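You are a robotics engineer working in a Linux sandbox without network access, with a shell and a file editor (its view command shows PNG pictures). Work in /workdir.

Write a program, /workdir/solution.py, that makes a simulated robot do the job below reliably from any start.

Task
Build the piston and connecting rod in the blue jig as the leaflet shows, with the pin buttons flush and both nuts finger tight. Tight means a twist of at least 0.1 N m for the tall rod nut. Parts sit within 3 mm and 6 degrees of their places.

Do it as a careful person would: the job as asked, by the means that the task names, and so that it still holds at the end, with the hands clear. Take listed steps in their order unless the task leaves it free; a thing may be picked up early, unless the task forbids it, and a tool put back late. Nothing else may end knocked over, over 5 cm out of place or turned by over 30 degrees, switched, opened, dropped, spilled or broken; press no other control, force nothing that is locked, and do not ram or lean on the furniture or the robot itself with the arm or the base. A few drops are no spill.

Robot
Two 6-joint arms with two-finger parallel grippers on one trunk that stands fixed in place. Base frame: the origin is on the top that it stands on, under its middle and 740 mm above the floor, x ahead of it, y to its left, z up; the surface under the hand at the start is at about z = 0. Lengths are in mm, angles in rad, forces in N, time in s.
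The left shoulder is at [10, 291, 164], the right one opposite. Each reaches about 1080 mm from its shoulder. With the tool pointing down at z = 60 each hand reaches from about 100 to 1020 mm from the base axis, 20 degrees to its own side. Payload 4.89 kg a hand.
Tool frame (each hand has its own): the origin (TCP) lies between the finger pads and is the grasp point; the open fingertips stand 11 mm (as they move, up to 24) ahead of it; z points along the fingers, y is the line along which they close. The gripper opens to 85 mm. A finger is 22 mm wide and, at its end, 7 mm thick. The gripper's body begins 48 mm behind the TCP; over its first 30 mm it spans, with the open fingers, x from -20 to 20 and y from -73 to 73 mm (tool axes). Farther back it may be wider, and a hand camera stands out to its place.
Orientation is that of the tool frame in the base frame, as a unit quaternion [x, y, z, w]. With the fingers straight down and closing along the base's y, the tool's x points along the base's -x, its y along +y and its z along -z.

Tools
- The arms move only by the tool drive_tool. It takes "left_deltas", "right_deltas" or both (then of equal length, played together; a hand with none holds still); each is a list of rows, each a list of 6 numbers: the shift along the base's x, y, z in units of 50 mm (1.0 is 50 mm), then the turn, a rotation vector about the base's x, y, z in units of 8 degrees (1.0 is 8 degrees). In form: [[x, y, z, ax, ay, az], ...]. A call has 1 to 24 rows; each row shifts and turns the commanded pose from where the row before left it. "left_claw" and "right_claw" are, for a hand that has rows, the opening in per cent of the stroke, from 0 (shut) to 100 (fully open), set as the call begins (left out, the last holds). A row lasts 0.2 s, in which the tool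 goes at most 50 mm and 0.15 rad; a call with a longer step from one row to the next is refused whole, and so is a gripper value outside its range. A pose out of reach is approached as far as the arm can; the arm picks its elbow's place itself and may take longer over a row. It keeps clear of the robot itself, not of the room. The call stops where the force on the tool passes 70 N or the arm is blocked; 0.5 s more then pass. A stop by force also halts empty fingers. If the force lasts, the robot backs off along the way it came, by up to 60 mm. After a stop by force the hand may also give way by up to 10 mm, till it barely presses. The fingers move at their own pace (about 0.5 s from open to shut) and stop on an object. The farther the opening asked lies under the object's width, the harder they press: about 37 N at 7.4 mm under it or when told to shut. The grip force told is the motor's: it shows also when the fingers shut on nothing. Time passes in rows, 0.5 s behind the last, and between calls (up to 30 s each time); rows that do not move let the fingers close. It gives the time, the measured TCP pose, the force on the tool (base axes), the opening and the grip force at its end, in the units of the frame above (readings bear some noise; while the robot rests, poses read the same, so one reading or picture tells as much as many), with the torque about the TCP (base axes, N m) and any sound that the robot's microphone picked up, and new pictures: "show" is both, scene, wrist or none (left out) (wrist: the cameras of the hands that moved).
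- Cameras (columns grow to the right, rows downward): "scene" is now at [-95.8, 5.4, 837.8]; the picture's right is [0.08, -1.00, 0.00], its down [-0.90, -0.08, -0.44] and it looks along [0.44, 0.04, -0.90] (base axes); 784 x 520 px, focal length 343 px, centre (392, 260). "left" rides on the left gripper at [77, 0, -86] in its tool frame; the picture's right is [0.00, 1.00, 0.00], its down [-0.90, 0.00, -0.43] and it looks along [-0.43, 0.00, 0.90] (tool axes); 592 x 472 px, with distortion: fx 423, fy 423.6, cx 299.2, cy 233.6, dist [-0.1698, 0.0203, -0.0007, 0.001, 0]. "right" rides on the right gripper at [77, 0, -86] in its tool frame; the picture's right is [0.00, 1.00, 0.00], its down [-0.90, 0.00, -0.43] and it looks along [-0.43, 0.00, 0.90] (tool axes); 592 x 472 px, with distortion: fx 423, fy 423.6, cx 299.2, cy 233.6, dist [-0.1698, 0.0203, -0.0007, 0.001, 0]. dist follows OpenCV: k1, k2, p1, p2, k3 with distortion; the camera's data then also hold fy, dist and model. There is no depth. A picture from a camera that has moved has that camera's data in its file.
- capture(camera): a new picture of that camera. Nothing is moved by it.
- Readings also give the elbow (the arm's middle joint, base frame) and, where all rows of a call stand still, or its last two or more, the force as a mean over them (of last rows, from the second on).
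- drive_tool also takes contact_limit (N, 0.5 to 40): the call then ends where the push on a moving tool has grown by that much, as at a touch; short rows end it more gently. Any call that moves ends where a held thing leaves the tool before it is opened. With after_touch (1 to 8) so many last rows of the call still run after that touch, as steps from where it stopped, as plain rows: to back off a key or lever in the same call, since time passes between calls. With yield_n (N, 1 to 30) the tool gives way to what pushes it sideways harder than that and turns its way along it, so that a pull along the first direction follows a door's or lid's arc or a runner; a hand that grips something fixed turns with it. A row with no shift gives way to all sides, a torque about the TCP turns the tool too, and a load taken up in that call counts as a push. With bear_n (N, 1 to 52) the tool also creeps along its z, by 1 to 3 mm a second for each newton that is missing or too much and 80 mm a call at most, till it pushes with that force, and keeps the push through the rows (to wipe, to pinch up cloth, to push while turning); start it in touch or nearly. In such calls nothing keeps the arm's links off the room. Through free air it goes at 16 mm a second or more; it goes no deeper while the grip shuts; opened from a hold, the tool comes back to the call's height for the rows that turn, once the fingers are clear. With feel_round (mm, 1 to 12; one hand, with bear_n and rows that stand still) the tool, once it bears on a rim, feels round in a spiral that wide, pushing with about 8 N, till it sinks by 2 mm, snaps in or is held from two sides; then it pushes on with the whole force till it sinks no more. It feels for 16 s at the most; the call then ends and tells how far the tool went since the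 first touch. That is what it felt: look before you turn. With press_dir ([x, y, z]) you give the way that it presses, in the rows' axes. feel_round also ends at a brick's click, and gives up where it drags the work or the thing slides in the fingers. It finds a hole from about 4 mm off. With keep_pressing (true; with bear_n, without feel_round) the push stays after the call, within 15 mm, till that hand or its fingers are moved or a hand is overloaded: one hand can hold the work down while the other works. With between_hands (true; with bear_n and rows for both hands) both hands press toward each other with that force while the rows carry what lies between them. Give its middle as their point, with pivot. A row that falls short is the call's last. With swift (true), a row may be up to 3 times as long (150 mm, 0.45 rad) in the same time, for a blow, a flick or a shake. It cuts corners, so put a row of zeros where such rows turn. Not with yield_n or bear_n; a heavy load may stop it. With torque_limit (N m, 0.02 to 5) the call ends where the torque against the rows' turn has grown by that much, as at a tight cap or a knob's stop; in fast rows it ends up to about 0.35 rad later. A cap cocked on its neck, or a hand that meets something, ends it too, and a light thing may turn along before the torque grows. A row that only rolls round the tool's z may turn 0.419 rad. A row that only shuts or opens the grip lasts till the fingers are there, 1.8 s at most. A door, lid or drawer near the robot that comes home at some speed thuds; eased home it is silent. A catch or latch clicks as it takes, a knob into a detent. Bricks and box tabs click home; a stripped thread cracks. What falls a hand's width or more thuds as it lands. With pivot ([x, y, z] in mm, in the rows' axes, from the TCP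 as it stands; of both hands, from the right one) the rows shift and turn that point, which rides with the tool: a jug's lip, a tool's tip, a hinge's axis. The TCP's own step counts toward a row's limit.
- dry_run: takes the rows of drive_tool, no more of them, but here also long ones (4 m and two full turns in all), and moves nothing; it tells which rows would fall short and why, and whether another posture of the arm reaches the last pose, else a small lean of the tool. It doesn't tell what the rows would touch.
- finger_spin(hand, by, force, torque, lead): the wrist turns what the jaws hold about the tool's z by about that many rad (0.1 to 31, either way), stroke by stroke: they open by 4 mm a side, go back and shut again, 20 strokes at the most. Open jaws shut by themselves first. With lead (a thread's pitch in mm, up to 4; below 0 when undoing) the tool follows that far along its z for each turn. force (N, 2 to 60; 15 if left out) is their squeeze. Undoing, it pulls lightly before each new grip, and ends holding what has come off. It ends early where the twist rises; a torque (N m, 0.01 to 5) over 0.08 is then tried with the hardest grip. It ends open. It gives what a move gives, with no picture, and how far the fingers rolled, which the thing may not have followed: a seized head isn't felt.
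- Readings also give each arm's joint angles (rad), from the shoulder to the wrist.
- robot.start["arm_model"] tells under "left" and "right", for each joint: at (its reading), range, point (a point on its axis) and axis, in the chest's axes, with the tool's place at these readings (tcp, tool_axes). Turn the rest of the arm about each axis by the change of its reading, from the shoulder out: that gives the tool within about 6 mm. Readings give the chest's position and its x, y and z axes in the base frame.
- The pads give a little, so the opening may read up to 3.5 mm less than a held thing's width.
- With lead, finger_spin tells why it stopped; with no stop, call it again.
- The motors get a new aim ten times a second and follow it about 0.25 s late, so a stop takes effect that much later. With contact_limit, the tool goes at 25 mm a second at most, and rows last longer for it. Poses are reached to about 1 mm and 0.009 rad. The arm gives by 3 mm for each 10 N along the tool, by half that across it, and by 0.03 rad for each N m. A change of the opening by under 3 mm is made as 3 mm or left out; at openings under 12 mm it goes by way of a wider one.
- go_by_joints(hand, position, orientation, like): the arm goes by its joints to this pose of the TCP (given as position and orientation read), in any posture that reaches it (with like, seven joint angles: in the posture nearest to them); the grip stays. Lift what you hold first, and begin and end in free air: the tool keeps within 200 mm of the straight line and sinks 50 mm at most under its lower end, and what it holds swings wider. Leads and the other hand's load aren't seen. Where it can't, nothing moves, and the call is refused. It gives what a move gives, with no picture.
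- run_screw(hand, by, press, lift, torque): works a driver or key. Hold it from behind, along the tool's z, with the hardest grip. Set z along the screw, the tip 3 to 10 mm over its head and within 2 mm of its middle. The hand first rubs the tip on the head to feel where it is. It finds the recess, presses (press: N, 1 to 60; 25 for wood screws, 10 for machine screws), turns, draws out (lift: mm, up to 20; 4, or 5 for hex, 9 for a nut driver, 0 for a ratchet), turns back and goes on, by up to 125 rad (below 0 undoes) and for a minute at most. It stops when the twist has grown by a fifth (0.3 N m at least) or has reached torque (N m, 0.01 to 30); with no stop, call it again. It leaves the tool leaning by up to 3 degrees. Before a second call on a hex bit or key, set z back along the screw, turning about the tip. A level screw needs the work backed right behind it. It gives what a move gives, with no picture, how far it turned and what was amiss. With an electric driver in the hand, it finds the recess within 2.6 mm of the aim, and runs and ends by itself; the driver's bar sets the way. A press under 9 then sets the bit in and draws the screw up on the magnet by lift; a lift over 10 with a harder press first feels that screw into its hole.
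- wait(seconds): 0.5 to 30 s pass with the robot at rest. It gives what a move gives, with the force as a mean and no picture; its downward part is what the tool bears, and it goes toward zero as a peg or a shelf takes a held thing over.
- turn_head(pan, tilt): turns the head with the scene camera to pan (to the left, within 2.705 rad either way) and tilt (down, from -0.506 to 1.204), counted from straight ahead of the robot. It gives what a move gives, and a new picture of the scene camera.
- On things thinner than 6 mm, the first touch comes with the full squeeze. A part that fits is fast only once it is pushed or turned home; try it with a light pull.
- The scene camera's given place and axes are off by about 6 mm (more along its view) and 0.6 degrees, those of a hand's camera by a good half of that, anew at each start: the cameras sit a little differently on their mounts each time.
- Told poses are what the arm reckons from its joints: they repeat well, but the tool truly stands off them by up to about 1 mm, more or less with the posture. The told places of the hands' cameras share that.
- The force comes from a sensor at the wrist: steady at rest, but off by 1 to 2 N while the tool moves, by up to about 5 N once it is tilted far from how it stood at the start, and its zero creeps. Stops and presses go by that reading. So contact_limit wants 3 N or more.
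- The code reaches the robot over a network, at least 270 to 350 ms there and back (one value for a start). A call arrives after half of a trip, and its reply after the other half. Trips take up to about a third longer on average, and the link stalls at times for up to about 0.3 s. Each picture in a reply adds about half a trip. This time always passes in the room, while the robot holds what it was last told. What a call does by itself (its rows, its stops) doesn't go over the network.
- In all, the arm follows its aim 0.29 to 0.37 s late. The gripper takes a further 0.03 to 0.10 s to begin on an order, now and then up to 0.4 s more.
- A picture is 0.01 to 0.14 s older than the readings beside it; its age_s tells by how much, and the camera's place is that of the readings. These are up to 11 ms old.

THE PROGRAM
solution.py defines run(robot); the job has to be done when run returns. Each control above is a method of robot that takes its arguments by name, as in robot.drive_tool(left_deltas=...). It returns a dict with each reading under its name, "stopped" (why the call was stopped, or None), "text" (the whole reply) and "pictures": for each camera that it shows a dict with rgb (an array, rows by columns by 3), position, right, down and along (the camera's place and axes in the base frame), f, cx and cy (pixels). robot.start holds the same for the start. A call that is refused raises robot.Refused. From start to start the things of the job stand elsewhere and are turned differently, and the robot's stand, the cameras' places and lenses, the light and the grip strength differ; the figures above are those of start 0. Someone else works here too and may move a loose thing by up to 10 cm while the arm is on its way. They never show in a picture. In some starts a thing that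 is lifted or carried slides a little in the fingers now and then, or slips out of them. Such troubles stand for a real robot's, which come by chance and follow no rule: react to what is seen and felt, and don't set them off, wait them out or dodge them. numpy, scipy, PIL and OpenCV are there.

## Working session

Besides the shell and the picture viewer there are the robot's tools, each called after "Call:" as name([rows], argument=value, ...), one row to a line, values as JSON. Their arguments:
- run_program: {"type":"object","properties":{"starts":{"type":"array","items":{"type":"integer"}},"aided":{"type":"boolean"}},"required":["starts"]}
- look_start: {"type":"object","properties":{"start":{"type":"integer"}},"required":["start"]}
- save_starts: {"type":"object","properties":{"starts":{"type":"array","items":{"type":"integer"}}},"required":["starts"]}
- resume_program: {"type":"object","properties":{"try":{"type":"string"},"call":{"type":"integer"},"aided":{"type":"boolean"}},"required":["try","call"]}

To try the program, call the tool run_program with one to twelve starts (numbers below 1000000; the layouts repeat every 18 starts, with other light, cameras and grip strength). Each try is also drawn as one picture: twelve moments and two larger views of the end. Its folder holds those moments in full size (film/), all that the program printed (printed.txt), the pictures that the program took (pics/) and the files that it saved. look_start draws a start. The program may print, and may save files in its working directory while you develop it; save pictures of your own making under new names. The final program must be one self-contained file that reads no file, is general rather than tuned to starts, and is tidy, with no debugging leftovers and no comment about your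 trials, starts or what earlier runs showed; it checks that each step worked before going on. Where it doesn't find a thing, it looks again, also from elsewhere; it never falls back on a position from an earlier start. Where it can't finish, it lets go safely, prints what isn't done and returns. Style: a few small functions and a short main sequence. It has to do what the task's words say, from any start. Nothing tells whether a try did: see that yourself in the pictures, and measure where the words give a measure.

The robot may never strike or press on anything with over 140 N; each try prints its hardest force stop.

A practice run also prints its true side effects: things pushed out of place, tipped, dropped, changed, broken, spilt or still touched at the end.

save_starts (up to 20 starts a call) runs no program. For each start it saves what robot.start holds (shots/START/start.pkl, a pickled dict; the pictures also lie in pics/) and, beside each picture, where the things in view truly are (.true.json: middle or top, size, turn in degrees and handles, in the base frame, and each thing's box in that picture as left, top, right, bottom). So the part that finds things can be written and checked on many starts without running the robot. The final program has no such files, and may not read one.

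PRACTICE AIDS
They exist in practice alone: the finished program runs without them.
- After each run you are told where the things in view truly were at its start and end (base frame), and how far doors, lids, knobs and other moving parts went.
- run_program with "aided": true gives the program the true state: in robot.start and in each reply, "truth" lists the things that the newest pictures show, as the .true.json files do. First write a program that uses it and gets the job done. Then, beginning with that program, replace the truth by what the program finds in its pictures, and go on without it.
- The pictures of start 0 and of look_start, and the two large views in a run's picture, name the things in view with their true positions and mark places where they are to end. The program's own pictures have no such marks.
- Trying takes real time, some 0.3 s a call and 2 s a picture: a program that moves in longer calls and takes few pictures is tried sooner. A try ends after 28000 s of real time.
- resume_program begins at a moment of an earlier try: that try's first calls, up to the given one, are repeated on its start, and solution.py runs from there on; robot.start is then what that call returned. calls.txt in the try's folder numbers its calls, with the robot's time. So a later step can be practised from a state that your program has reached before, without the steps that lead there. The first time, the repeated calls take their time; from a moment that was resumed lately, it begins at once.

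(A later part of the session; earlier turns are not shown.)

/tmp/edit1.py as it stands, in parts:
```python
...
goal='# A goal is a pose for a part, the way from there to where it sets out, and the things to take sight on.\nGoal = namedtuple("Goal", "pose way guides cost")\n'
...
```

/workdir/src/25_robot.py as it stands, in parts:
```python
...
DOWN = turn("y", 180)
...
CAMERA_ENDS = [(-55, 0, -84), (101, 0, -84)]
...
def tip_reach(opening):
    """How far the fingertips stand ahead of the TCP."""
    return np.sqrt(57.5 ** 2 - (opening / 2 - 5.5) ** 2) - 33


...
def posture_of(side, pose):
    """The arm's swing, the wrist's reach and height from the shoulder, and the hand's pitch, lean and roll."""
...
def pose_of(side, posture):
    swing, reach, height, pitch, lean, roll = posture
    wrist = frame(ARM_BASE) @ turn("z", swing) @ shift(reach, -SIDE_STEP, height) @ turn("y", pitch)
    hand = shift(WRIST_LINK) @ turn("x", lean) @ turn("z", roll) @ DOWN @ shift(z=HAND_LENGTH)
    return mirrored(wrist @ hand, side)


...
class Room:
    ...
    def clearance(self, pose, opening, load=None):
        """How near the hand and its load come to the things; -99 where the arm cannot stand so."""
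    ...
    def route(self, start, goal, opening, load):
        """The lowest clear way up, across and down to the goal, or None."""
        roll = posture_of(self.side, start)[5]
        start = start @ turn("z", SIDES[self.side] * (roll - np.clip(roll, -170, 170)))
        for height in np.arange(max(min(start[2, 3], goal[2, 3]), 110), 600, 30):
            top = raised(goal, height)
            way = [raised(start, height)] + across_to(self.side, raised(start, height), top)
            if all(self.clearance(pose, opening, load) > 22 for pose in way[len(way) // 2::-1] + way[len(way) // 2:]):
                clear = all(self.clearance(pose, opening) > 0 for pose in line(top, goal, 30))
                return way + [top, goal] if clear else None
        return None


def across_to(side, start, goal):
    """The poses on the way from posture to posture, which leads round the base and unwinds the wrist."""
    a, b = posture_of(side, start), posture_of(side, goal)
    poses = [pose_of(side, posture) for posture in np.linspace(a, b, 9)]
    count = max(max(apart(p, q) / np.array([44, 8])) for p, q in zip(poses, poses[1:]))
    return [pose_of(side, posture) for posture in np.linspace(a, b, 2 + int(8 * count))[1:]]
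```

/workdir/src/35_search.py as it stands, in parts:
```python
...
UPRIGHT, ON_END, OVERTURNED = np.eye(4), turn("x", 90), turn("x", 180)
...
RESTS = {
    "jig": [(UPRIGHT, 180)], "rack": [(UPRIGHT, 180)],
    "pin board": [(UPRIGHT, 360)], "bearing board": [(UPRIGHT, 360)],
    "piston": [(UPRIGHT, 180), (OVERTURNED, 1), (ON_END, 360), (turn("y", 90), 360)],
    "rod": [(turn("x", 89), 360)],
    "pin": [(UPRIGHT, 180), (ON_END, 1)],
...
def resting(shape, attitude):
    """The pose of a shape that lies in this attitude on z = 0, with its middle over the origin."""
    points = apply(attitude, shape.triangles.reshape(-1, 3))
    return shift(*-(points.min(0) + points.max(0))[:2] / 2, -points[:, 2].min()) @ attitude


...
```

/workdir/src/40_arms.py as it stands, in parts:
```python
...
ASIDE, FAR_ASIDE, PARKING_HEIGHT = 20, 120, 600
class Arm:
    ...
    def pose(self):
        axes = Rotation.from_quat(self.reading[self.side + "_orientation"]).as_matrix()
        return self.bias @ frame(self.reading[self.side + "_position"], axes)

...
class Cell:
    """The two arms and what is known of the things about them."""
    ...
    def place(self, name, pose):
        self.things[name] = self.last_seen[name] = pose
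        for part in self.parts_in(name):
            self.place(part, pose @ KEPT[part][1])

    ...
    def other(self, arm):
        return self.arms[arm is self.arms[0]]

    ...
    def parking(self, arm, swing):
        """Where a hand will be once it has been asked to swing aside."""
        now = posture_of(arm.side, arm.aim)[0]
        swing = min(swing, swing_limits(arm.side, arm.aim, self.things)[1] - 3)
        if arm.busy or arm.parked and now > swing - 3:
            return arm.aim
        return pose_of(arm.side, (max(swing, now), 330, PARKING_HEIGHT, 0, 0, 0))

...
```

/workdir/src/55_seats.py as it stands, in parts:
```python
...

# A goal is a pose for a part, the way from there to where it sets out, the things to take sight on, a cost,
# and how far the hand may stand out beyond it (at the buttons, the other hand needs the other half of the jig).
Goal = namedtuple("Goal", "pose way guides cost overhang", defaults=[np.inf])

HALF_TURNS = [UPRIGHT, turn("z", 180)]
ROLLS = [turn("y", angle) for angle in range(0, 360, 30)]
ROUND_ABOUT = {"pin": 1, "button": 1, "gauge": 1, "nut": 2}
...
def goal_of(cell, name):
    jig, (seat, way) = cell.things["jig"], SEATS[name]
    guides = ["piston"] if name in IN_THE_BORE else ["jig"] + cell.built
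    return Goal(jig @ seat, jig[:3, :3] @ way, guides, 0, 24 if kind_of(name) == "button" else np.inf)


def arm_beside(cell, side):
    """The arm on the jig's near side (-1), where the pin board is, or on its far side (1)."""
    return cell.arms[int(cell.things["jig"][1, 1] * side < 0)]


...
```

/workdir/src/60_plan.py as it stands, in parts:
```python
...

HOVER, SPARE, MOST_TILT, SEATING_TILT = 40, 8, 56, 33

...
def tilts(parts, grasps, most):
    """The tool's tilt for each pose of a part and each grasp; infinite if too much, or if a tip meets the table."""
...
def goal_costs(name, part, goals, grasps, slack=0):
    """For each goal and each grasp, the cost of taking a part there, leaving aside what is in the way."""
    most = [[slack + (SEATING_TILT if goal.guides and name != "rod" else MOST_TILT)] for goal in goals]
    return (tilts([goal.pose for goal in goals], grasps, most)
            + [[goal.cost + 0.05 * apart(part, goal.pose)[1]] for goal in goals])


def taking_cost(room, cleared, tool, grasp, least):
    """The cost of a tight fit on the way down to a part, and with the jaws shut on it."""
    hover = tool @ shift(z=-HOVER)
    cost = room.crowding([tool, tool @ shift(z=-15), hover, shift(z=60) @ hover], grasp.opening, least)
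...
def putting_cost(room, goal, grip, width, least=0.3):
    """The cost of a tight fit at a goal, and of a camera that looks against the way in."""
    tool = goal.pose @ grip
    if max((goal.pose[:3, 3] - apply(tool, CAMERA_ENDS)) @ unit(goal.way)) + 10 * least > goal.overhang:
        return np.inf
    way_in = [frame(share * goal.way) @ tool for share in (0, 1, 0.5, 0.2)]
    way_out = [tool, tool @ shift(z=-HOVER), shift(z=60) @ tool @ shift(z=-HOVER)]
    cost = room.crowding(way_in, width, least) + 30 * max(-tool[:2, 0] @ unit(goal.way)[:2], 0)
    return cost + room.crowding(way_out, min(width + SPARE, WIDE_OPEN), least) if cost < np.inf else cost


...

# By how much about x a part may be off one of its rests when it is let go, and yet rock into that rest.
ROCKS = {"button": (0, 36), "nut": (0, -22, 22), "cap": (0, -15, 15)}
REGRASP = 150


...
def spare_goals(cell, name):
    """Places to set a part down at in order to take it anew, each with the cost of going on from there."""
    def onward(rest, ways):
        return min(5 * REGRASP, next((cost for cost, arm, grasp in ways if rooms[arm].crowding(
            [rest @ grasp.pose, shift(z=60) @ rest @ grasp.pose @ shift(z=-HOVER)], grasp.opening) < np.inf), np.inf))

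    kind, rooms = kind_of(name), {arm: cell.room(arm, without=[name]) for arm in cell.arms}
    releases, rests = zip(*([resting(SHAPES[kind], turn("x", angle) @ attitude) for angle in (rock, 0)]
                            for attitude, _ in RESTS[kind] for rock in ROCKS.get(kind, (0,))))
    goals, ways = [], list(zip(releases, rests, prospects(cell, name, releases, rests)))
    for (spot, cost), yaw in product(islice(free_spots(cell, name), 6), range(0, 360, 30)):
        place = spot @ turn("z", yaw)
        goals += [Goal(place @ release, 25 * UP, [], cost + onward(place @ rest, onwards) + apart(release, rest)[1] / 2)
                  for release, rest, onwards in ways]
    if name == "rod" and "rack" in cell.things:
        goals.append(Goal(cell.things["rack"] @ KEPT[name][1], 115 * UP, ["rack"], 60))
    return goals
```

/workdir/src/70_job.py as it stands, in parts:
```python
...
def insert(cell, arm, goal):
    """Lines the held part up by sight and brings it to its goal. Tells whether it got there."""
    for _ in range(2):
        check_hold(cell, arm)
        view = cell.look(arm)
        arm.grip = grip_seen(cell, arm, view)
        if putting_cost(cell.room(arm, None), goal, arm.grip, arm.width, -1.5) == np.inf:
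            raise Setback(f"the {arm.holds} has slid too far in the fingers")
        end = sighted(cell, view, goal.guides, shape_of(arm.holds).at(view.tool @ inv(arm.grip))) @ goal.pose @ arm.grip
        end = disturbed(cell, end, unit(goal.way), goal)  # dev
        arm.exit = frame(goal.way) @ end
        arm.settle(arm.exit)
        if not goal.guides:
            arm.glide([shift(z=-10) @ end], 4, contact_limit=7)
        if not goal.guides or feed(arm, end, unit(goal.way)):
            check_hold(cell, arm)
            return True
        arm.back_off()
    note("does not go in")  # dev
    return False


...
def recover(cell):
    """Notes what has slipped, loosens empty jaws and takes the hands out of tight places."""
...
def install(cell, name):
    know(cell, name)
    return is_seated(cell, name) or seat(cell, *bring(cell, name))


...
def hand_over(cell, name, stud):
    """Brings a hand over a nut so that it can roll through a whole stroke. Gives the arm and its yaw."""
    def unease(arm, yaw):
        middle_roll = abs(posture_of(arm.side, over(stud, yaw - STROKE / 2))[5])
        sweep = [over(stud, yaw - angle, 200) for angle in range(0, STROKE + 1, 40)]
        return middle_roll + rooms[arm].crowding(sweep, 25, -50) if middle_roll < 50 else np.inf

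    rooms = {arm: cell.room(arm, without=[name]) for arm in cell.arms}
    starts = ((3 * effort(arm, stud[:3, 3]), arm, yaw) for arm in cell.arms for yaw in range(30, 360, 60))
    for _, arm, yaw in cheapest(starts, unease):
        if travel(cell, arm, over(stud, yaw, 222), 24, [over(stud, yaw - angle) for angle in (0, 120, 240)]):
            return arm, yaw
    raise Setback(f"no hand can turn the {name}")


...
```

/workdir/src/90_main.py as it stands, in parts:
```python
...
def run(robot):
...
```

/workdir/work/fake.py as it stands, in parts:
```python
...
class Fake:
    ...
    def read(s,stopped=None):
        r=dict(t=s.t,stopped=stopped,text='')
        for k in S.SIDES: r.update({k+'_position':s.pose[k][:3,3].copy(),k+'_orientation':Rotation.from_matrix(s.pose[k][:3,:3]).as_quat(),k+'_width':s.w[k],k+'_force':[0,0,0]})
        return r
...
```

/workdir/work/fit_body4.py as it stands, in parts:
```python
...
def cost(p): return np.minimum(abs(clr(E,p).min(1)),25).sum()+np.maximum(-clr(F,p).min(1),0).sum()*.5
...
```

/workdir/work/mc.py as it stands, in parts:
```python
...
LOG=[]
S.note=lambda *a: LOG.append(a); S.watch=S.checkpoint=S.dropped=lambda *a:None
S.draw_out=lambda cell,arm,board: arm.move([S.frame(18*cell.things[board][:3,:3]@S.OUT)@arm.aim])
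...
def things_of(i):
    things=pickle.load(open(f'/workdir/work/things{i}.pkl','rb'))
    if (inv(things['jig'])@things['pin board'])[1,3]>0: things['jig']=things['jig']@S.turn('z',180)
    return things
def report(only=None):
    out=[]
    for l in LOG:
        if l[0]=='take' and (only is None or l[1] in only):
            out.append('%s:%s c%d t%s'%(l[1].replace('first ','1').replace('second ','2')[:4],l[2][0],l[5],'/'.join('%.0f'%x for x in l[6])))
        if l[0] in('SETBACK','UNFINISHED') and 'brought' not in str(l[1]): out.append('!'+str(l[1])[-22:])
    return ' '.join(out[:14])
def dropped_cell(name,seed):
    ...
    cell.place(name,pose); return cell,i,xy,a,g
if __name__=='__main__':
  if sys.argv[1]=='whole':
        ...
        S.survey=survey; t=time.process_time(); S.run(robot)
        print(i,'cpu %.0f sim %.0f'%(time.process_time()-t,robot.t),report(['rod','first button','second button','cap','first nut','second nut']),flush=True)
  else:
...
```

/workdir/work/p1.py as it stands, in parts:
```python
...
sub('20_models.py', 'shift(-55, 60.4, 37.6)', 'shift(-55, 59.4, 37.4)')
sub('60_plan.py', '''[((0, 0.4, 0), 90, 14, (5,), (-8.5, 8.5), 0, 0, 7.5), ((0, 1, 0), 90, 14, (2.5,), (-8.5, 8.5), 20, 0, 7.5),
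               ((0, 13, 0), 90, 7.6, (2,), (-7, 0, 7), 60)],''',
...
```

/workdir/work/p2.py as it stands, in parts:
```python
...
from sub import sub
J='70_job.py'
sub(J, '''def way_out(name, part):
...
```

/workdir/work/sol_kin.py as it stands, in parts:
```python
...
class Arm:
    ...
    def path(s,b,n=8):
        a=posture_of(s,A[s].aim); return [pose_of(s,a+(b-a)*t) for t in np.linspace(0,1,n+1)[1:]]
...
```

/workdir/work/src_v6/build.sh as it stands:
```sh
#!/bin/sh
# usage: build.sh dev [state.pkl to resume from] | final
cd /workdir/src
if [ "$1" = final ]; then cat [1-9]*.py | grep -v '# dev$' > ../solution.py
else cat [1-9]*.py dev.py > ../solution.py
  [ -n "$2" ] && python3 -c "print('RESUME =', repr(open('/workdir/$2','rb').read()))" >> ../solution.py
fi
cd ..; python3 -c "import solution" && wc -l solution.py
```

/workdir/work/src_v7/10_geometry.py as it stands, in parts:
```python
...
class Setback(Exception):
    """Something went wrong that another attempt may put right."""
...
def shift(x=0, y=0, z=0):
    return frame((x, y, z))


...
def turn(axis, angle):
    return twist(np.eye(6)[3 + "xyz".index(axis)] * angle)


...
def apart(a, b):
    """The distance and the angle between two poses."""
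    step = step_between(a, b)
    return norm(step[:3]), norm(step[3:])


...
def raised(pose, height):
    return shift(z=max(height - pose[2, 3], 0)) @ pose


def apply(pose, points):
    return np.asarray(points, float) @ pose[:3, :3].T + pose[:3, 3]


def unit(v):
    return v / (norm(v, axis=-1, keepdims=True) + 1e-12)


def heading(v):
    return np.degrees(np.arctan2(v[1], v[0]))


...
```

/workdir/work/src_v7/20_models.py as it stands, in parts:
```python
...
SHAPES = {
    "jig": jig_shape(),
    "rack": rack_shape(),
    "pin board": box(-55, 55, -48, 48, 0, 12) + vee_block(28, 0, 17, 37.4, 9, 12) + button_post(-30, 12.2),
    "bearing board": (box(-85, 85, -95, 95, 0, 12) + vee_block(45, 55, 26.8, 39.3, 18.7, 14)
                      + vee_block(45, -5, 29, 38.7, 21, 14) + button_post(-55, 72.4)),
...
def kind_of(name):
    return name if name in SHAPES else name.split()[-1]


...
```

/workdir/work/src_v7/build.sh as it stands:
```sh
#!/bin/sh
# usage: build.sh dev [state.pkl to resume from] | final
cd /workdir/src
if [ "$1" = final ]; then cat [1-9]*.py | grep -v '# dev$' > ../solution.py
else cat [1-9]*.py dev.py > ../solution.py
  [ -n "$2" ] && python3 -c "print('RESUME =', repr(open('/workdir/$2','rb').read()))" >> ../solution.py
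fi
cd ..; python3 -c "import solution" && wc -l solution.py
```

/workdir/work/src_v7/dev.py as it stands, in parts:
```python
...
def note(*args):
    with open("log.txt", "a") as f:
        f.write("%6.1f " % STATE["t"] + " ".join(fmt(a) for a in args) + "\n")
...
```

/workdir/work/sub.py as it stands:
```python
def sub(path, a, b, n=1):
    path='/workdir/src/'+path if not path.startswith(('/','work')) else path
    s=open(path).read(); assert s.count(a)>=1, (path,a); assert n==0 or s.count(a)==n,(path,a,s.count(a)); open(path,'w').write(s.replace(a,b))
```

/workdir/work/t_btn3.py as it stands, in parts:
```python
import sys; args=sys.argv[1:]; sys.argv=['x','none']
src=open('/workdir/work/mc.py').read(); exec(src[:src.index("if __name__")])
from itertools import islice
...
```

```bash
cd /workdir && cat > work/t_btn4.py <<'EOF'
import sys; args=sys.argv[1:]; sys.argv=['x','none']
src=open('/workdir/work/mc.py').read(); exec(src[:src.index("if __name__")])
for i in map(int,args):
    cell=S.Cell(Fake())
    for n,p in things_of(i).items(): cell.place(n,p)
    name='first button'; arm=S.arm_beside(cell,-1)
    print(i,arm.side,cell.things[name][:3,3].round(),'axis',S.heading(cell.things[name][:,1]).round())
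    room=cell.room(arm); print(room.swings)
    for lean in (15,22.5,30):
      for roll in (-52,-45,-30,-15,0,15,30,45,52):
        g=S.turn('y',roll)@S.shift(y=0.9)@S.turn('x',lean)@S.turn('z',90)@S.DOWN@S.shift(8.5,0,4-S.tip_reach(14))
        t=cell.things[name]@g; free=cell.things[name]@S.shift(y=-18)@g
        po=S.posture_of(arm.side,t)
        c=[room.clearance(p,21) for p in (t,t@S.shift(z=-40),S.shift(z=60)@t@S.shift(z=-40),free,S.raised(free,280))]
        if max(c)>-99: print('  ',lean,roll,po.round(),np.round(c,1))
EOF
export OMP_NUM_THREADS=1 OPENBLAS_NUM_THREADS=1; timeout 250 python work/t_btn4.py 3 5 6 1
```

```text
3 left [222. 267.  36.] axis -72.0
(np.float64(-165.0), np.float64(165.0))
   15 -52 [ 23. 234. 102.  54. -14. -96.] [ 1.7 24.7 62.7  3.  99. ]
   15 -45 [ 24. 204. 117.  47. -14. -97.] [ 1.9 24.8 66.3  4.2 99. ]
   15 -30 [ 26. 132. 138.  32. -15. -98.] [  2.2  24.3  73.1 -99.   99. ]
   15 -15 [  29.   53.  141.   18.  -16. -102.] [-99. -99. -99. -99.  99.]
   22.5 -52 [  29.  217.   94.   56.  -16. -100.] [ 1.5 21.8 62.1  1.8 99. ]
   22.5 -45 [  31.  187.  110.   49.  -16. -102.] [ 1.6 25.4 65.4  2.7 99. ]
   22.5 -30 [  34.  115.  131.   36.  -17. -107.] [-99. -99. -99. -99.  99.]
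   30 -52 [  36.  200.   85.   59.  -17. -105.] [  1.   18.5 -99.    0.7  99. ]
   30 -45 [  38.  171.  100.   53.  -18. -107.] [-99. -99. -99. -99.  99.]
   30 -30 [  44.  101.  121.   41.  -18. -115.] [-99. -99. -99. -99.  99.]
5 left [244. 339.  36.] axis -63.0
(np.float64(-165.0), np.float64(165.0))
   15 -52 [  39.  245.  102.   54.   -8. -100.] [ 1.7 24.7 62.7  3.  99. ]
   15 -45 [  40.  214.  118.   48.   -8. -102.] [ 1.9 24.8 66.3  4.2 99. ]
   15 -30 [  44.  140.  140.   34.  -10. -106.] [  2.2  24.3  73.1 -99.   99. ]
   15 -15 [  50.   58.  145.   21.  -11. -114.] [-99. -99. -99. -99.  99.]
   22.5 -52 [  45.  232.   95.   57.  -10. -104.] [ 1.5 21.8 62.1  1.8 99. ]
   22.5 -45 [  47.  202.  110.   51.  -11. -107.] [ 1.6 25.4 65.4  2.7 99. ]
   22.5 -30 [  52.  130.  133.   38.  -12. -114.] [-99. -99. -99. -99.  99.]
   22.5 -15 [  62.   47.  141.   27.  -13. -125.] [-99. -99. -99. -99.  99.]
   30 -52 [  52.  220.   85.   59.  -12. -108.] [ 1.  18.5 61.1  0.7 99. ]
   30 -45 [  54.  191.  100.   54.  -12. -112.] [  1.3  21.9 -99.  -99.   99. ]
   30 -30 [  60.  123.  123.   43.  -13. -121.] [-99. -99. -99. -99.  99.]
6 left [200. 277.  37.] axis -62.0
(np.float64(-165.0), np.float64(165.0))
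   15 -52 [ 34. 183. 103.  54. -12. -97.] [-99.   24.7 -99.  -99.   99. ]
   15 -45 [ 35. 152. 119.  47. -12. -98.] [-99. -99. -99. -99.  99.]
   15 -30 [  39.   77.  140.   33.  -13. -102.] [-99. -99. -99. -99.  99.]
   15 52 [-66.  22. -18. -24.  51. -14.] [-99. -99. -99. -99.  99.]
1 right [ 147. -324.   37.] axis 75.0
(np.float64(-165.0), np.float64(165.0))
```

```bash
cd /workdir && cat > /tmp/e.py <<'EOF'
import sys; sys.path.insert(0,'/workdir/work')
from sub import sub
sub('60_plan.py','''    if max((goal.pose[:3, 3] - apply(tool, CAMERA_ENDS)) @ unit(goal.way)) + 10 * least > goal.overhang:
        return np.inf
''','')
sub('60_plan.py','''    """For each goal and each grasp, the cost of taking a part there, leaving aside what is in the way."""
    most = [[slack + (SEATING_TILT if goal.guides and name != "rod" else MOST_TILT)] for goal in goals]
    return (tilts([goal.pose for goal in goals], grasps, most)
            + [[goal.cost + 0.05 * apart(part, goal.pose)[1]] for goal in goals])
''','''    """For each goal and each grasp, the cost of taking a part there, leaving aside what is in the way.

    A hand that seats a button must not overhang it by much, as the other hand needs its half of the jig."""
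    most = [[slack + (SEATING_TILT if goal.guides and name != "rod" else MOST_TILT)] for goal in goals]
    costs = tilts([goal.pose for goal in goals], grasps, most)
    if goals[0].guides and kind_of(name) == "button":
        costs[:, [apply(grasp.pose, CAMERA_ENDS)[:, 1].max() > OVERHANG + 4 * slack for grasp in grasps]] = np.inf
    return costs + [[goal.cost + 0.05 * apart(part, goal.pose)[1]] for goal in goals]
''')
sub('60_plan.py','HOVER, SPARE, MOST_TILT, SEATING_TILT = 40, 8, 56, 33','HOVER, SPARE, OVERHANG, MOST_TILT, SEATING_TILT = 40, 8, 22, 56, 33')
sub('55_seats.py','''# A goal is a pose for a part, the way from there to where it sets out, the things to take sight on, a cost,
# and how far the hand may stand out beyond it (at the buttons, the other hand needs the other half of the jig).
Goal = namedtuple("Goal", "pose way guides cost overhang", defaults=[np.inf])
''','''# A goal is a pose for a part, the way from there to where it sets out, the things to take sight on, and a cost.
Goal = namedtuple("Goal", "pose way guides cost")
''')
sub('55_seats.py',''', guides, 0, 24 if kind_of(name) == "button" else np.inf)''',''', guides, 0)''')
sub('55_seats.py','''ROLLS = [turn("y", angle) for angle in range(0, 360, 30)]''','''ROLLS = [turn("y", angle) for angle in np.arange(0, 360, 22.5)]''')
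EOF
python /tmp/e.py && src/build.sh dev && grep -n "ROLLS" src/*.py; export OMP_NUM_THREADS=1 OPENBLAS_NUM_THREADS=1; (timeout 560 python work/mc.py whole 3 5 7 8 6 0 1 > work/o1.txt 2>&1 &  timeout 560 python work/mc.py whole 15 16 17 9 10 11 13 4 2 > work/o2.txt 2>&1; wait); cat work/o1.txt work/o2.txt
```

```text
2133 solution.py
src/55_seats.py:9:ROLLS = [turn("y", angle) for angle in np.arange(0, 360, 22.5)]
src/55_seats.py:11:SYMMETRIES = {"piston": HALF_TURNS, "rod": HALF_TURNS, "shell": HALF_TURNS, "cap": HALF_TURNS, "button": ROLLS,
src/55_seats.py:12:              "pin": [a @ b for a in HALF_TURNS for b in ROLLS], "gauge": [a @ b for a in HALF_TURNS for b in ROLLS],
3 cpu 43 sim 654 rod:r c0 t0/0 1but:l c8 t48/15 2but:r c8 t29/15 cap:r c0 t0/0 1nut:r c17 t29/30 2nut:r c17 t0/0
Stopped, as the right arm has no way out. Not done: cap, first nut, pressing the shaken buttons back, second nut, pressing the buttons flush.
The hands could not be taken clear.
5 cpu 83 sim 479 rod:r c0 t0/0 1but:l c8 t48/15 2but:r c8 t29/15 cap:r c20 t0/0 cap:r c24 t45/30 !ght arm has no way out !ght arm has no way out !ght arm has no way out !ght arm has no way out !ght arm has no way out !ght arm has no way out !ght arm has no way out !ght arm has no way out !ght arm has no way out
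7 cpu 116 sim 645 rod:r c0 t0/0 1but:l c8 t48/15 2but:r c8 t19/15 cap:r c18 t10/0 1nut:r c96 t30/10 1nut:r c17 t0/0 2nut:r c7 t0/0
8 cpu 32 sim 600 rod:l c0 t0/0 1but:l c8 t19/15 2but:r c8 t29/15 cap:r c18 t0/0 1nut:r c17 t0/0 2nut:r c17 t2/0
6 cpu 56 sim 670 rod:r c0 t0/0 1but:l c8 t23/24 1but:l c8 t1/15 2but:r c8 t29/15 cap:l c18 t0/0 1nut:r c7 t0/0 2nut:r c17 t0/0
0 cpu 30 sim 641 rod:l c0 t0/0 1but:l c8 t29/15 2but:r c8 t19/15 cap:r c25 t15/15 1nut:r c17 t15/15 2nut:r c17 t0/0
1 cpu 98 sim 743 rod:r c0 t0/0 1but:r c18 t47/2 1but:r c8 t1/15 2but:l c8 t19/15 cap:l c0 t0/0 1nut:l c17 t0/0 2nut:r c193 t18/18 2nut:l c140 t23/53 2nut:l c17 t0/0
15 cpu 179 sim 704 rod:l c0 t0/0 1but:l c8 t29/15 2but:r c8 t29/15 cap:r c0 t2/0 1nut:r c87 t15/15 2nut:l c57 t8/8 2nut:l c57 t7/7 2nut:r c57 t53/23 2nut:r c17 t0/0
16 cpu 30 sim 620 rod:l c0 t0/0 1but:l c8 t19/15 2but:r c8 t19/15 cap:r c8 t30/30 1nut:r c17 t30/30 2nut:r c17 t0/0
17 cpu 30 sim 626 rod:r c0 t0/0 1but:l c8 t29/15 2but:r c8 t19/15 cap:r c18 t1/0 1nut:r c17 t0/0 2nut:r c7 t15/15
9 cpu 27 sim 628 rod:r c0 t0/0 1but:l c8 t29/15 2but:r c8 t29/15 cap:r c0 t1/0 1nut:r c17 t0/0 2nut:l c17 t0/0
10 cpu 31 sim 612 rod:l c0 t0/0 1but:l c8 t29/15 2but:r c8 t19/15 cap:r c18 t0/0 1nut:r c17 t0/0 2nut:r c10 t15/15
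11 cpu 34 sim 667 rod:r c0 t0/0 1but:l c8 t29/15 2but:r c8 t19/15 cap:r c18 t8/0 1nut:r c7 t0/0 2nut:l c17 t15/15
13 cpu 35 sim 628 rod:l c0 t0/0 1but:l c8 t19/15 2but:r c8 t19/15 cap:r c18 t0/0 1nut:l c17 t0/0 2nut:l c7 t0/0
4 cpu 30 sim 659 rod:r c0 t0/0 1but:l c8 t19/15 2but:r c8 t19/15 cap:r c12 t15/15 1nut:r c17 t0/0 2nut:r c17 t15/15
2 cpu 30 sim 665 rod:r c0 t0/0 1but:r c8 t29/15 2but:l c8 t19/15 cap:l c18 t15/15 1nut:l c17 t0/0 2nut:l c7 t0/0
```

```bash
cd /workdir && cat > work/t_stuck.py <<'EOF'
import sys; args=sys.argv[1:]; sys.argv=['x','none']
src=open('/workdir/work/mc.py').read(); exec(src[:src.index("if __name__")])
robot=Fake(); things=things_of(int(args[0]))
def survey(cell):
    for n,p in things.items(): cell.place(n,p)
    return True
S.survey=survey
oldpark=S.park
def park(cell,arm,swing=S.ASIDE):
    aim=arm.aim
    try: oldpark(cell,arm,swing)
    except S.Setback as e:
        print(e, arm.holds, aim.round(2), S.posture_of(arm.side,aim).round(), 'other',S.posture_of(cell.other(arm).side,cell.other(arm).aim).round(), cell.other(arm).aim[:3,3].round())
        room=cell.room(arm,None); goal=cell.parking(arm,swing); print(room.swings,S.posture_of(arm.side,goal).round())
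        for h in range(110,600,60):
            way=[S.raised(aim,h)]+S.across_to(arm.side,S.raised(aim,h),S.raised(goal,h))
            print(h,np.round([room.clearance(p,arm.width,arm.load) for p in way]))
        sys.exit()
S.park=park
S.run(robot)
EOF
export OMP_NUM_THREADS=1 OPENBLAS_NUM_THREADS=1; timeout 250 python work/t_stuck.py 5
```

```text
the right arm has no way out None [[-4.3000e-01 -8.7000e-01  2.5000e-01  3.9475e+02]
 [-7.5000e-01  5.0000e-01  4.3000e-01  2.6359e+02]
 [-5.0000e-01 -0.0000e+00 -8.7000e-01  4.9350e+01]
 [ 0.0000e+00  0.0000e+00  0.0000e+00  1.0000e+00]] [-53. 540.  45. -30.  -4.  -6.] other [ 20. 330. 600.  -0.   0.   0.] [510. 441. 522.]
(np.float64(-165.0), np.float64(165.0)) [ 20. 330. 600.  -0.   0.   0.]
110 [ 69.  50.  30.   8.   3. -14. -22. -21. -99. -99. -99. -99. -99. -99.
 -99. -99. -99. -99. -99. -99. -99.  99.  99.  99.  99.]
170 [ 99.  76.  52.  31.  14.   8. -15. -15. -99. -99. -99. -99. -99. -99.
 -99. -99. -99. -99. -99. -99.  99.  99.  99.  99.]
230 [ 99.  99.  79.  57.  37.  22.  16.  14. -99. -99. -99. -99. -99. -99.
 -99. -99. -99. -99. -99. -99.  99.  99.  99.  99.]
290 [ 99.  99.  99.  82.  64.  53.  53.  59. -99. -99. -99. -99. -99. -99.
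 -99. -99. -99. -99. -99.  99.  99.  99.  99.]
350 [ 99.  99.  99.  99.  99.  94.  95.  99. -99. -99. -99. -99. -99. -99.
 -99. -99. -99. -99. -99.  99.  99.  99.  99.]
410 [ 99.  99.  99.  99.  99.  99.  99.  99. -99. -99. -99. -99. -99. -99.
 -99. -99. -99. -99. -99.  99.  99.  99.  99.]
470 [ 99.  99.  99.  99.  99.  99.  99.  99. -99. -99. -99. -99. -99. -99.
 -99. -99. -99. -99. -99.  99.  99.  99.  99.]
530 [ 99.  99.  99.  99.  99.  99.  99.  99. -99. -99. -99. -99. -99. -99.
 -99. -99. -99. -99. -99.  99.  99.  99.  99.]
590 [-99.  99.  99.  99.  99.  99.  99.  99. -99. -99. -99. -99. -99. -99.
 -99. -99. -99. -99. -99.  99.  99.  99.  99.]
```

```bash
cd /workdir && cat > /tmp/e.py <<'EOF'
import sys; sys.path.insert(0,'/workdir/work')
from sub import sub
sub('25_robot.py','''        for height in np.arange(max(min(start[2, 3], goal[2, 3]), 110), 600, 30):
            top = raised(goal, height)
            way = [raised(start, height)] + across_to(self.side, raised(start, height), top)
''','''        for tuck, height in product((0, 130, 260), np.arange(max(min(start[2, 3], goal[2, 3]), 110), 600, 30)):
            top = raised(goal, height)
            way = [raised(start, height)] + across_to(self.side, raised(start, height), top, tuck)
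''')
sub('25_robot.py','''def across_to(side, start, goal):
    """The poses on the way from posture to posture, which leads round the base and unwinds the wrist."""
    a, b = posture_of(side, start), posture_of(side, goal)
    poses = [pose_of(side, posture) for posture in np.linspace(a, b, 9)]
    count = max(max(apart(p, q) / np.array([44, 8])) for p, q in zip(poses, poses[1:]))
    return [pose_of(side, posture) for posture in np.linspace(a, b, 2 + int(8 * count))[1:]]
''','''def across_to(side, start, goal, tuck=0):
    """The poses on the way from posture to posture, which leads round the base and unwinds the wrist.

    Midway, the arm is drawn in by `tuck`."""
    def way(count):
        postures = np.linspace(*ends, count)
        postures[:, 1] -= tuck * (1 - np.linspace(-1, 1, count) ** 2)
        return [pose_of(side, posture) for posture in postures]

    ends = posture_of(side, start), posture_of(side, goal)
    rough = way(9)
    return way(2 + int(8 * max(max(apart(a, b) / np.array([44, 8])) for a, b in zip(rough, rough[1:]))))[1:]
''')
EOF
python /tmp/e.py && src/build.sh dev && export OMP_NUM_THREADS=1 OPENBLAS_NUM_THREADS=1; (timeout 500 python work/mc.py whole 5 12 14 > work/o1.txt 2>&1 &  timeout 500 python work/mc.py piston,rod,pin,first_button,lower_shell,gauge,upper_shell,cap,first_nut 0 1 2 > work/o2.txt 2>&1; wait); cat work/o1.txt work/o2.txt
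```

```text
2139 solution.py
5 cpu 50 sim 696 rod:r c0 t0/0 1but:l c8 t48/15 2but:r c8 t29/15 cap:r c20 t0/0 cap:r c24 t45/30 cap:l c0 t0/0 1nut:l c17 t15/15 2nut:r c17 t0/0
12 cpu 100 sim 715 rod:l c0 t0/0 1but:l c8 t29/15 2but:r c8 t25/9 2but:r c8 t1/15 cap:r c18 t0/0 1nut:r c17 t0/0 2nut:r c57 t23/1 2nut:r c140 t23/53 2nut:r c17 t0/0
14 cpu 52 sim 691 rod:l c0 t0/0 1but:l c8 t29/15 2but:r c8 t29/15 cap:r c20 t15/21 cap:r c24 t45/30 cap:l c0 t0/0 1nut:r c17 t0/0 2nut:r c17 t15/15
OK   piston 0 [384.  60.] rest 0 z0 cpu 2 pist:l c0 t0/0
OK   rod 0 [225.  88.] rest 0 z0 cpu 1 rod:l c45 t36/53
FAIL pin 0 [311. 158.] rest 0 z10 cpu 45 !he pin cannot be taken !he pin cannot be taken !he pin cannot be taken !he pin cannot be taken !he pin cannot be taken !he pin cannot be taken
OK   first button 0 [256. 107.] rest 1 z0 cpu 15 1but:l c67 t1/1 1but:l c8 t1/15
OK   lower shell 0 [159. -65.] rest 0 z0 cpu 6 lowe:r c24 t0/0
OK   gauge 0 [436. -66.] rest 0 z0 cpu 1 gaug:r c0 t0/0
FAIL upper shell 0 [ 430. -244.] rest 2 z0 cpu 100 ! shell cannot be taken uppe:r c76 t0/0 uppe:l c60 t0/0 uppe:l c60 t0/0 uppe:l c60 t0/0 uppe:l c60 t0/0
OK   cap 0 [ 173. -278.] rest 0 z0 cpu 2 cap:r c18 t15/15
OK   first nut 0 [ 259. -232.] rest 1 z11 cpu 71 1nut:r c57 t45/15 1nut:r c140 t23/53 1nut:r c17 t0/0
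OK   piston 1 [272. -72.] rest 3 z0 cpu 8 pist:r c0 t0/0 pist:r c0 t45/45 pist:r c0 t0/0
FAIL rod 1 [  93. -122.] rest 0 z0 cpu 7 rod:r c0 t1/1 rod:r c45 t36/52 !too far in the fingers !too far in the fingers !too far in the fingers !too far in the fingers !too far in the fingers
OK   pin 1 [ 106. -165.] rest 1 z0 cpu 10 pin:r c27 t45/45 pin:r c27 t0/0
OK   first button 1 [  53. -272.] rest 0 z0 cpu 13 1but:r c60 t30/40 1but:r c8 t1/15
FAIL lower shell 1 [203. 147.] rest 1 z12 cpu 99 lowe:l c44 t15/15 lowe:l c0 t0/0 lowe:l c0 t0/0 lowe:l c0 t0/0 lowe:l c0 t0/0 lowe:l c0 t0/0
OK   gauge 1 [170.  76.] rest 1 z0 cpu 13 gaug:l c30 t45/45 gaug:l c0 t0/0
OK   upper shell 1 [219.  58.] rest 1 z0 cpu 5 uppe:l c20 t0/0
OK   cap 1 [306. 218.] rest 2 z12 cpu 9 cap:l c24 t45/30 cap:l c0 t0/0
OK   first nut 1 [303.  53.] rest 1 z0 cpu 73 1nut:l c57 t45/15 1nut:l c57 t53/23 1nut:l c17 t0/0
OK   piston 2 [310. -11.] rest 2 z0 cpu 10 pist:r c45 t0/0 pist:r c45 t45/45 pist:r c0 t0/0
OK   rod 2 [294. -10.] rest 0 z0 cpu 1 rod:l c45 t37/52
```

```bash
cd /workdir && grep -n "RESTS" -A16 src/35_search.py | sed -n 1,70p; cat > work/t_drop.py <<'EOF'
import sys; args=sys.argv[1:]; sys.argv=['x','none']
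src=open('/workdir/work/mc.py').read(); exec(src[:src.index("if __name__")])
name=args[0].replace('_',' ')
cell,i,xy,a,g=dropped_cell(name,int(args[1]))
op=S.put
def put(cell,arm,goal):
    if goal: print('   put',arm.side,goal.pose[:3,3].round(),'up',goal.pose[2,:3].round(2),'cost %.0f'%goal.cost, 'tool z', (goal.pose@arm.grip)[:3,2].round(2))
    return op(cell,arm,goal)
S.put=put
for _ in range(int(args[2])):
    p=cell.things.get(name); LOG.clear()
    if p is not None: print('at',p[:3,3].round(),'up',p[2,:3].round(2))
    try:
        if S.install(cell,name): print('done',report()); break
    except S.Setback as e: print('  ',report(),e); S.recover(cell)
EOF
export OMP_NUM_THREADS=1 OPENBLAS_NUM_THREADS=1; (timeout 300 python work/t_drop.py lower_shell 1 3 > work/o1.txt 2>&1 &  timeout 300 python work/t_drop.py upper_shell 0 4 > work/o2.txt 2>&1; wait); cat work/o1.txt work/o2.txt
```

```text
9:RESTS = {
10-    "jig": [(UPRIGHT, 180)], "rack": [(UPRIGHT, 180)],
11-    "pin board": [(UPRIGHT, 360)], "bearing board": [(UPRIGHT, 360)],
12-    "piston": [(UPRIGHT, 180), (OVERTURNED, 1), (ON_END, 360), (turn("y", 90), 360)],
13-    "rod": [(turn("x", 89), 360)],
14-    "pin": [(UPRIGHT, 180), (ON_END, 1)],
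15-    "button": [(ON_END, 1), (LYING_BUTTON, 360)],
16-    "shell": [(UPRIGHT, 180), (OVERTURNED, 180), (ON_END, 360)],
17-    "gauge": [(UPRIGHT, 180), (ON_END, 1)],
18-    "cap": [(UPRIGHT, 180), (OVERTURNED, 180), (ON_END, 360)],
19-    "nut": [(UPRIGHT, 60), (OVERTURNED, 1), (turn("x", 98), 360)],
20-}
21-FLAT, LEANING, LEVEL = (5, 5, 1, 0.01, 0.01, 8), (5, 5, 4, 8, 8, 8), np.eye(3)[:2]
22-FIXTURES = ("jig", "leaflet", "rack", "pin board", "bearing board")
23-FEET = sum((lathe([(radius, 0), (radius, 100)]).at(shift(x, y)) for x, y, radius in
24-            ((0, 0, 50), (60, 420, 95), (60, -420, 95))), Shape())
25-BENCH = np.array([[-330.0, -560.0], [760.0, 560.0]])
--
170:    guesses = likely_poses(shape, RESTS[kind_of(name)], (0, 11) if loose else (0,), views, ground, corners)
171-    found = [tried(*guess) for guess in guesses] + [tried(pose, 0, False) for pose in haunts]
172-    for _, pose, *rest in sorted(found, key=lambda entry: -entry[0])[:2]:
173-        pivot = level_pivot(shape, pose)
174-        found += [tried(pose @ pivot @ turn("z", yaw) @ inv(pivot), *rest) for yaw in (-10, 0, 10, 90, 180, 270)]
175-    quality, pose = max(found, key=lambda entry: entry[0], default=(0, np.eye(4)))[:2]
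176-    return pose, quality
177-
178-
179-def tumbled(shape, place, views, cover):
180-    """The best fit of a shape about a place, in any attitude: what has fallen may lean on something."""
181-    pivot = frame(middle(shape))
182-    found = [(frame(place, axes) @ inv(pivot), 0) for axes in Rotation.create_group("I").as_matrix()]
183-    for count, reaches in ((60, (8, 6, 4, 3)), (10, (6, 5, 4, 3, 2, 2))):
184-        found = [fit(shape, slid(shape, pose, views, cover, LEVEL, 8), views, (5, 5, 5, 30, 30, 30), cover, reaches, pivot)
185-                 for pose, _ in found[:count]]
186-        found.sort(key=lambda result: -result[1])
at [203. 147.  12.] up [ 0.  0. -1.]
   put left [410.  50.   0.] up [ 0. -0. -1.] cost 789 tool z [-0.22 -0.13 -0.97]
   lowe:l c44 t15/15 the lower shell could not be brought to its seat
   put left [370. -70.   0.] up [ 0. -0. -1.] cost 791 tool z [ 0.  0. -1.]
   lowe:l c0 t0/0 the lower shell could not be brought to its seat
   put left [390.  50.   0.] up [ 0. -0. -1.] cost 789 tool z [ 0.  0. -1.]
   lowe:l c0 t0/0 the lower shell could not be brought to its seat
at [ 441. -245.   13.] up [0. 1. 0.]
    the upper shell cannot be taken
   put right [162. 150.  13.] up [0. 1. 0.] cost 803 tool z [ 0. -0. -1.]
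   uppe:r c76 t0/0 the upper shell could not be brought to its seat
   put left [422.  70.  13.] up [0. 1. 0.] cost 804 tool z [ 0. -0. -1.]
   uppe:l c60 t0/0 the upper shell could not be brought to its seat
   put left [162. 130.  13.] up [0. 1. 0.] cost 803 tool z [ 0. -0. -1.]
   uppe:l c60 t0/0 the upper shell could not be brought to its seat
```

```bash
cd /workdir && cat > /tmp/e.py <<'EOF'
import sys; sys.path.insert(0,'/workdir/work')
from sub import sub
sub('60_plan.py','''# By how much about x a part may be off one of its rests when it is let go, and yet rock into that rest.
ROCKS = {"button": (0, 36), "nut": (0, -22, 22), "cap": (0, -15, 15)}
REGRASP = 150
''','''ROCKS = {"button": (0, 36), "nut": (0, -22, 22), "cap": (0, -15, 15), "shell": (0, -30, 30)}
REGRASP = 150


def releases_of(kind):
    """Yields the poses in which a part can be let go on the table, each with the rest that it then rocks into."""
    for attitude, _ in RESTS[kind]:
        rocks = [turn("x", angle) for angle in ROCKS.get(kind, (0,))]
        rocks += [turn("y", 75)] * (kind == "shell" and attitude is UPRIGHT)
        yield from ((resting(SHAPES[kind], rock @ attitude), resting(SHAPES[kind], attitude)) for rock in rocks)
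''')
sub('60_plan.py','''    kind, rooms = kind_of(name), {arm: cell.room(arm, without=[name]) for arm in cell.arms}
    releases, rests = zip(*([resting(SHAPES[kind], turn("x", angle) @ attitude) for angle in (rock, 0)]
                            for attitude, _ in RESTS[kind] for rock in ROCKS.get(kind, (0,))))
''','''    rooms = {arm: cell.room(arm, without=[name]) for arm in cell.arms}
    releases, rests = zip(*releases_of(kind_of(name)))
''')
sub('70_job.py','''            raise Setback(f"the {arm.holds} has slid too far in the fingers")
''','''            note("slid too far", [cell.room(arm, s).clearance(goal.pose @ arm.grip @ shift(z=-z), arm.width) for s in (None, FAR_ASIDE) for z in (0, 40)])  # dev
            return False
''')
EOF
python /tmp/e.py && src/build.sh dev; sed -i 's/^S.note=lambda \*a: LOG.append(a)/S.note=lambda *a: (LOG.append(a), a[0]=="slid too far" and print(a))/' work/mc.py; export OMP_NUM_THREADS=1 OPENBLAS_NUM_THREADS=1; (timeout 300 python work/t_drop.py lower_shell 1 3 > work/o1.txt 2>&1 &  (timeout 200 python work/t_drop.py upper_shell 0 4; timeout 100 python work/t_drop.py rod 1 3) > work/o2.txt 2>&1; wait); cat work/o1.txt work/o2.txt
```

```text
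2146 solution.py
at [203. 147.  12.] up [ 0.  0. -1.]
   put left [410.  50.   0.] up [ 0. -0. -1.] cost 789 tool z [-0.22 -0.13 -0.97]
   lowe:l c44 t15/15 the lower shell could not be brought to its seat
   put left [370. -70.   0.] up [ 0. -0. -1.] cost 791 tool z [ 0.  0. -1.]
   lowe:l c0 t0/0 the lower shell could not be brought to its seat
   put left [390.  50.   0.] up [ 0. -0. -1.] cost 789 tool z [ 0.  0. -1.]
   lowe:l c0 t0/0 the lower shell could not be brought to its seat
at [ 441. -245.   13.] up [0. 1. 0.]
    the upper shell cannot be taken
   put right [155. 147.   6.] up [ 0.    0.5  -0.87] cost 129 tool z [-0.43  0.25 -0.87]
   uppe:r c91 t30/30 the upper shell could not be brought to its seat
   put left [272. -21. 151.] up [-0.  0. -1.] cost 0 tool z [-0. -0. -1.]
done uppe:l c20 t0/0
at [ 117. -146.   11.] up [0.   1.   0.02]
   put right [ 427. -139.   11.] up [0.   1.   0.02] cost 209 tool z [ 0.01 -0.02 -1.  ]
   rod:r c0 t1/1 the rod could not be brought to its seat
   put right [176. -29. 151.] up [-0.  0.  1.] cost 0 tool z [-0.   -0.79 -0.61]
('slid too far', [np.float64(3.931478902819931), -99, np.float64(3.931478902819931), np.float64(10.49096718098912)])
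   put right [ 410. -124.   11.] up [0.   1.   0.02] cost 210 tool z [-0.    0.59 -0.8 ]
   put right [176. -29. 151.] up [-0.  0.  1.] cost 0 tool z [-0.   -0.79 -0.61]
('slid too far', [np.float64(3.931478902819931), -99, np.float64(3.931478902819931), np.float64(10.49096718098912)])
   put right [ 410. -144.   11.] up [0.   1.   0.02] cost 207 tool z [-0.    0.59 -0.8 ]
```

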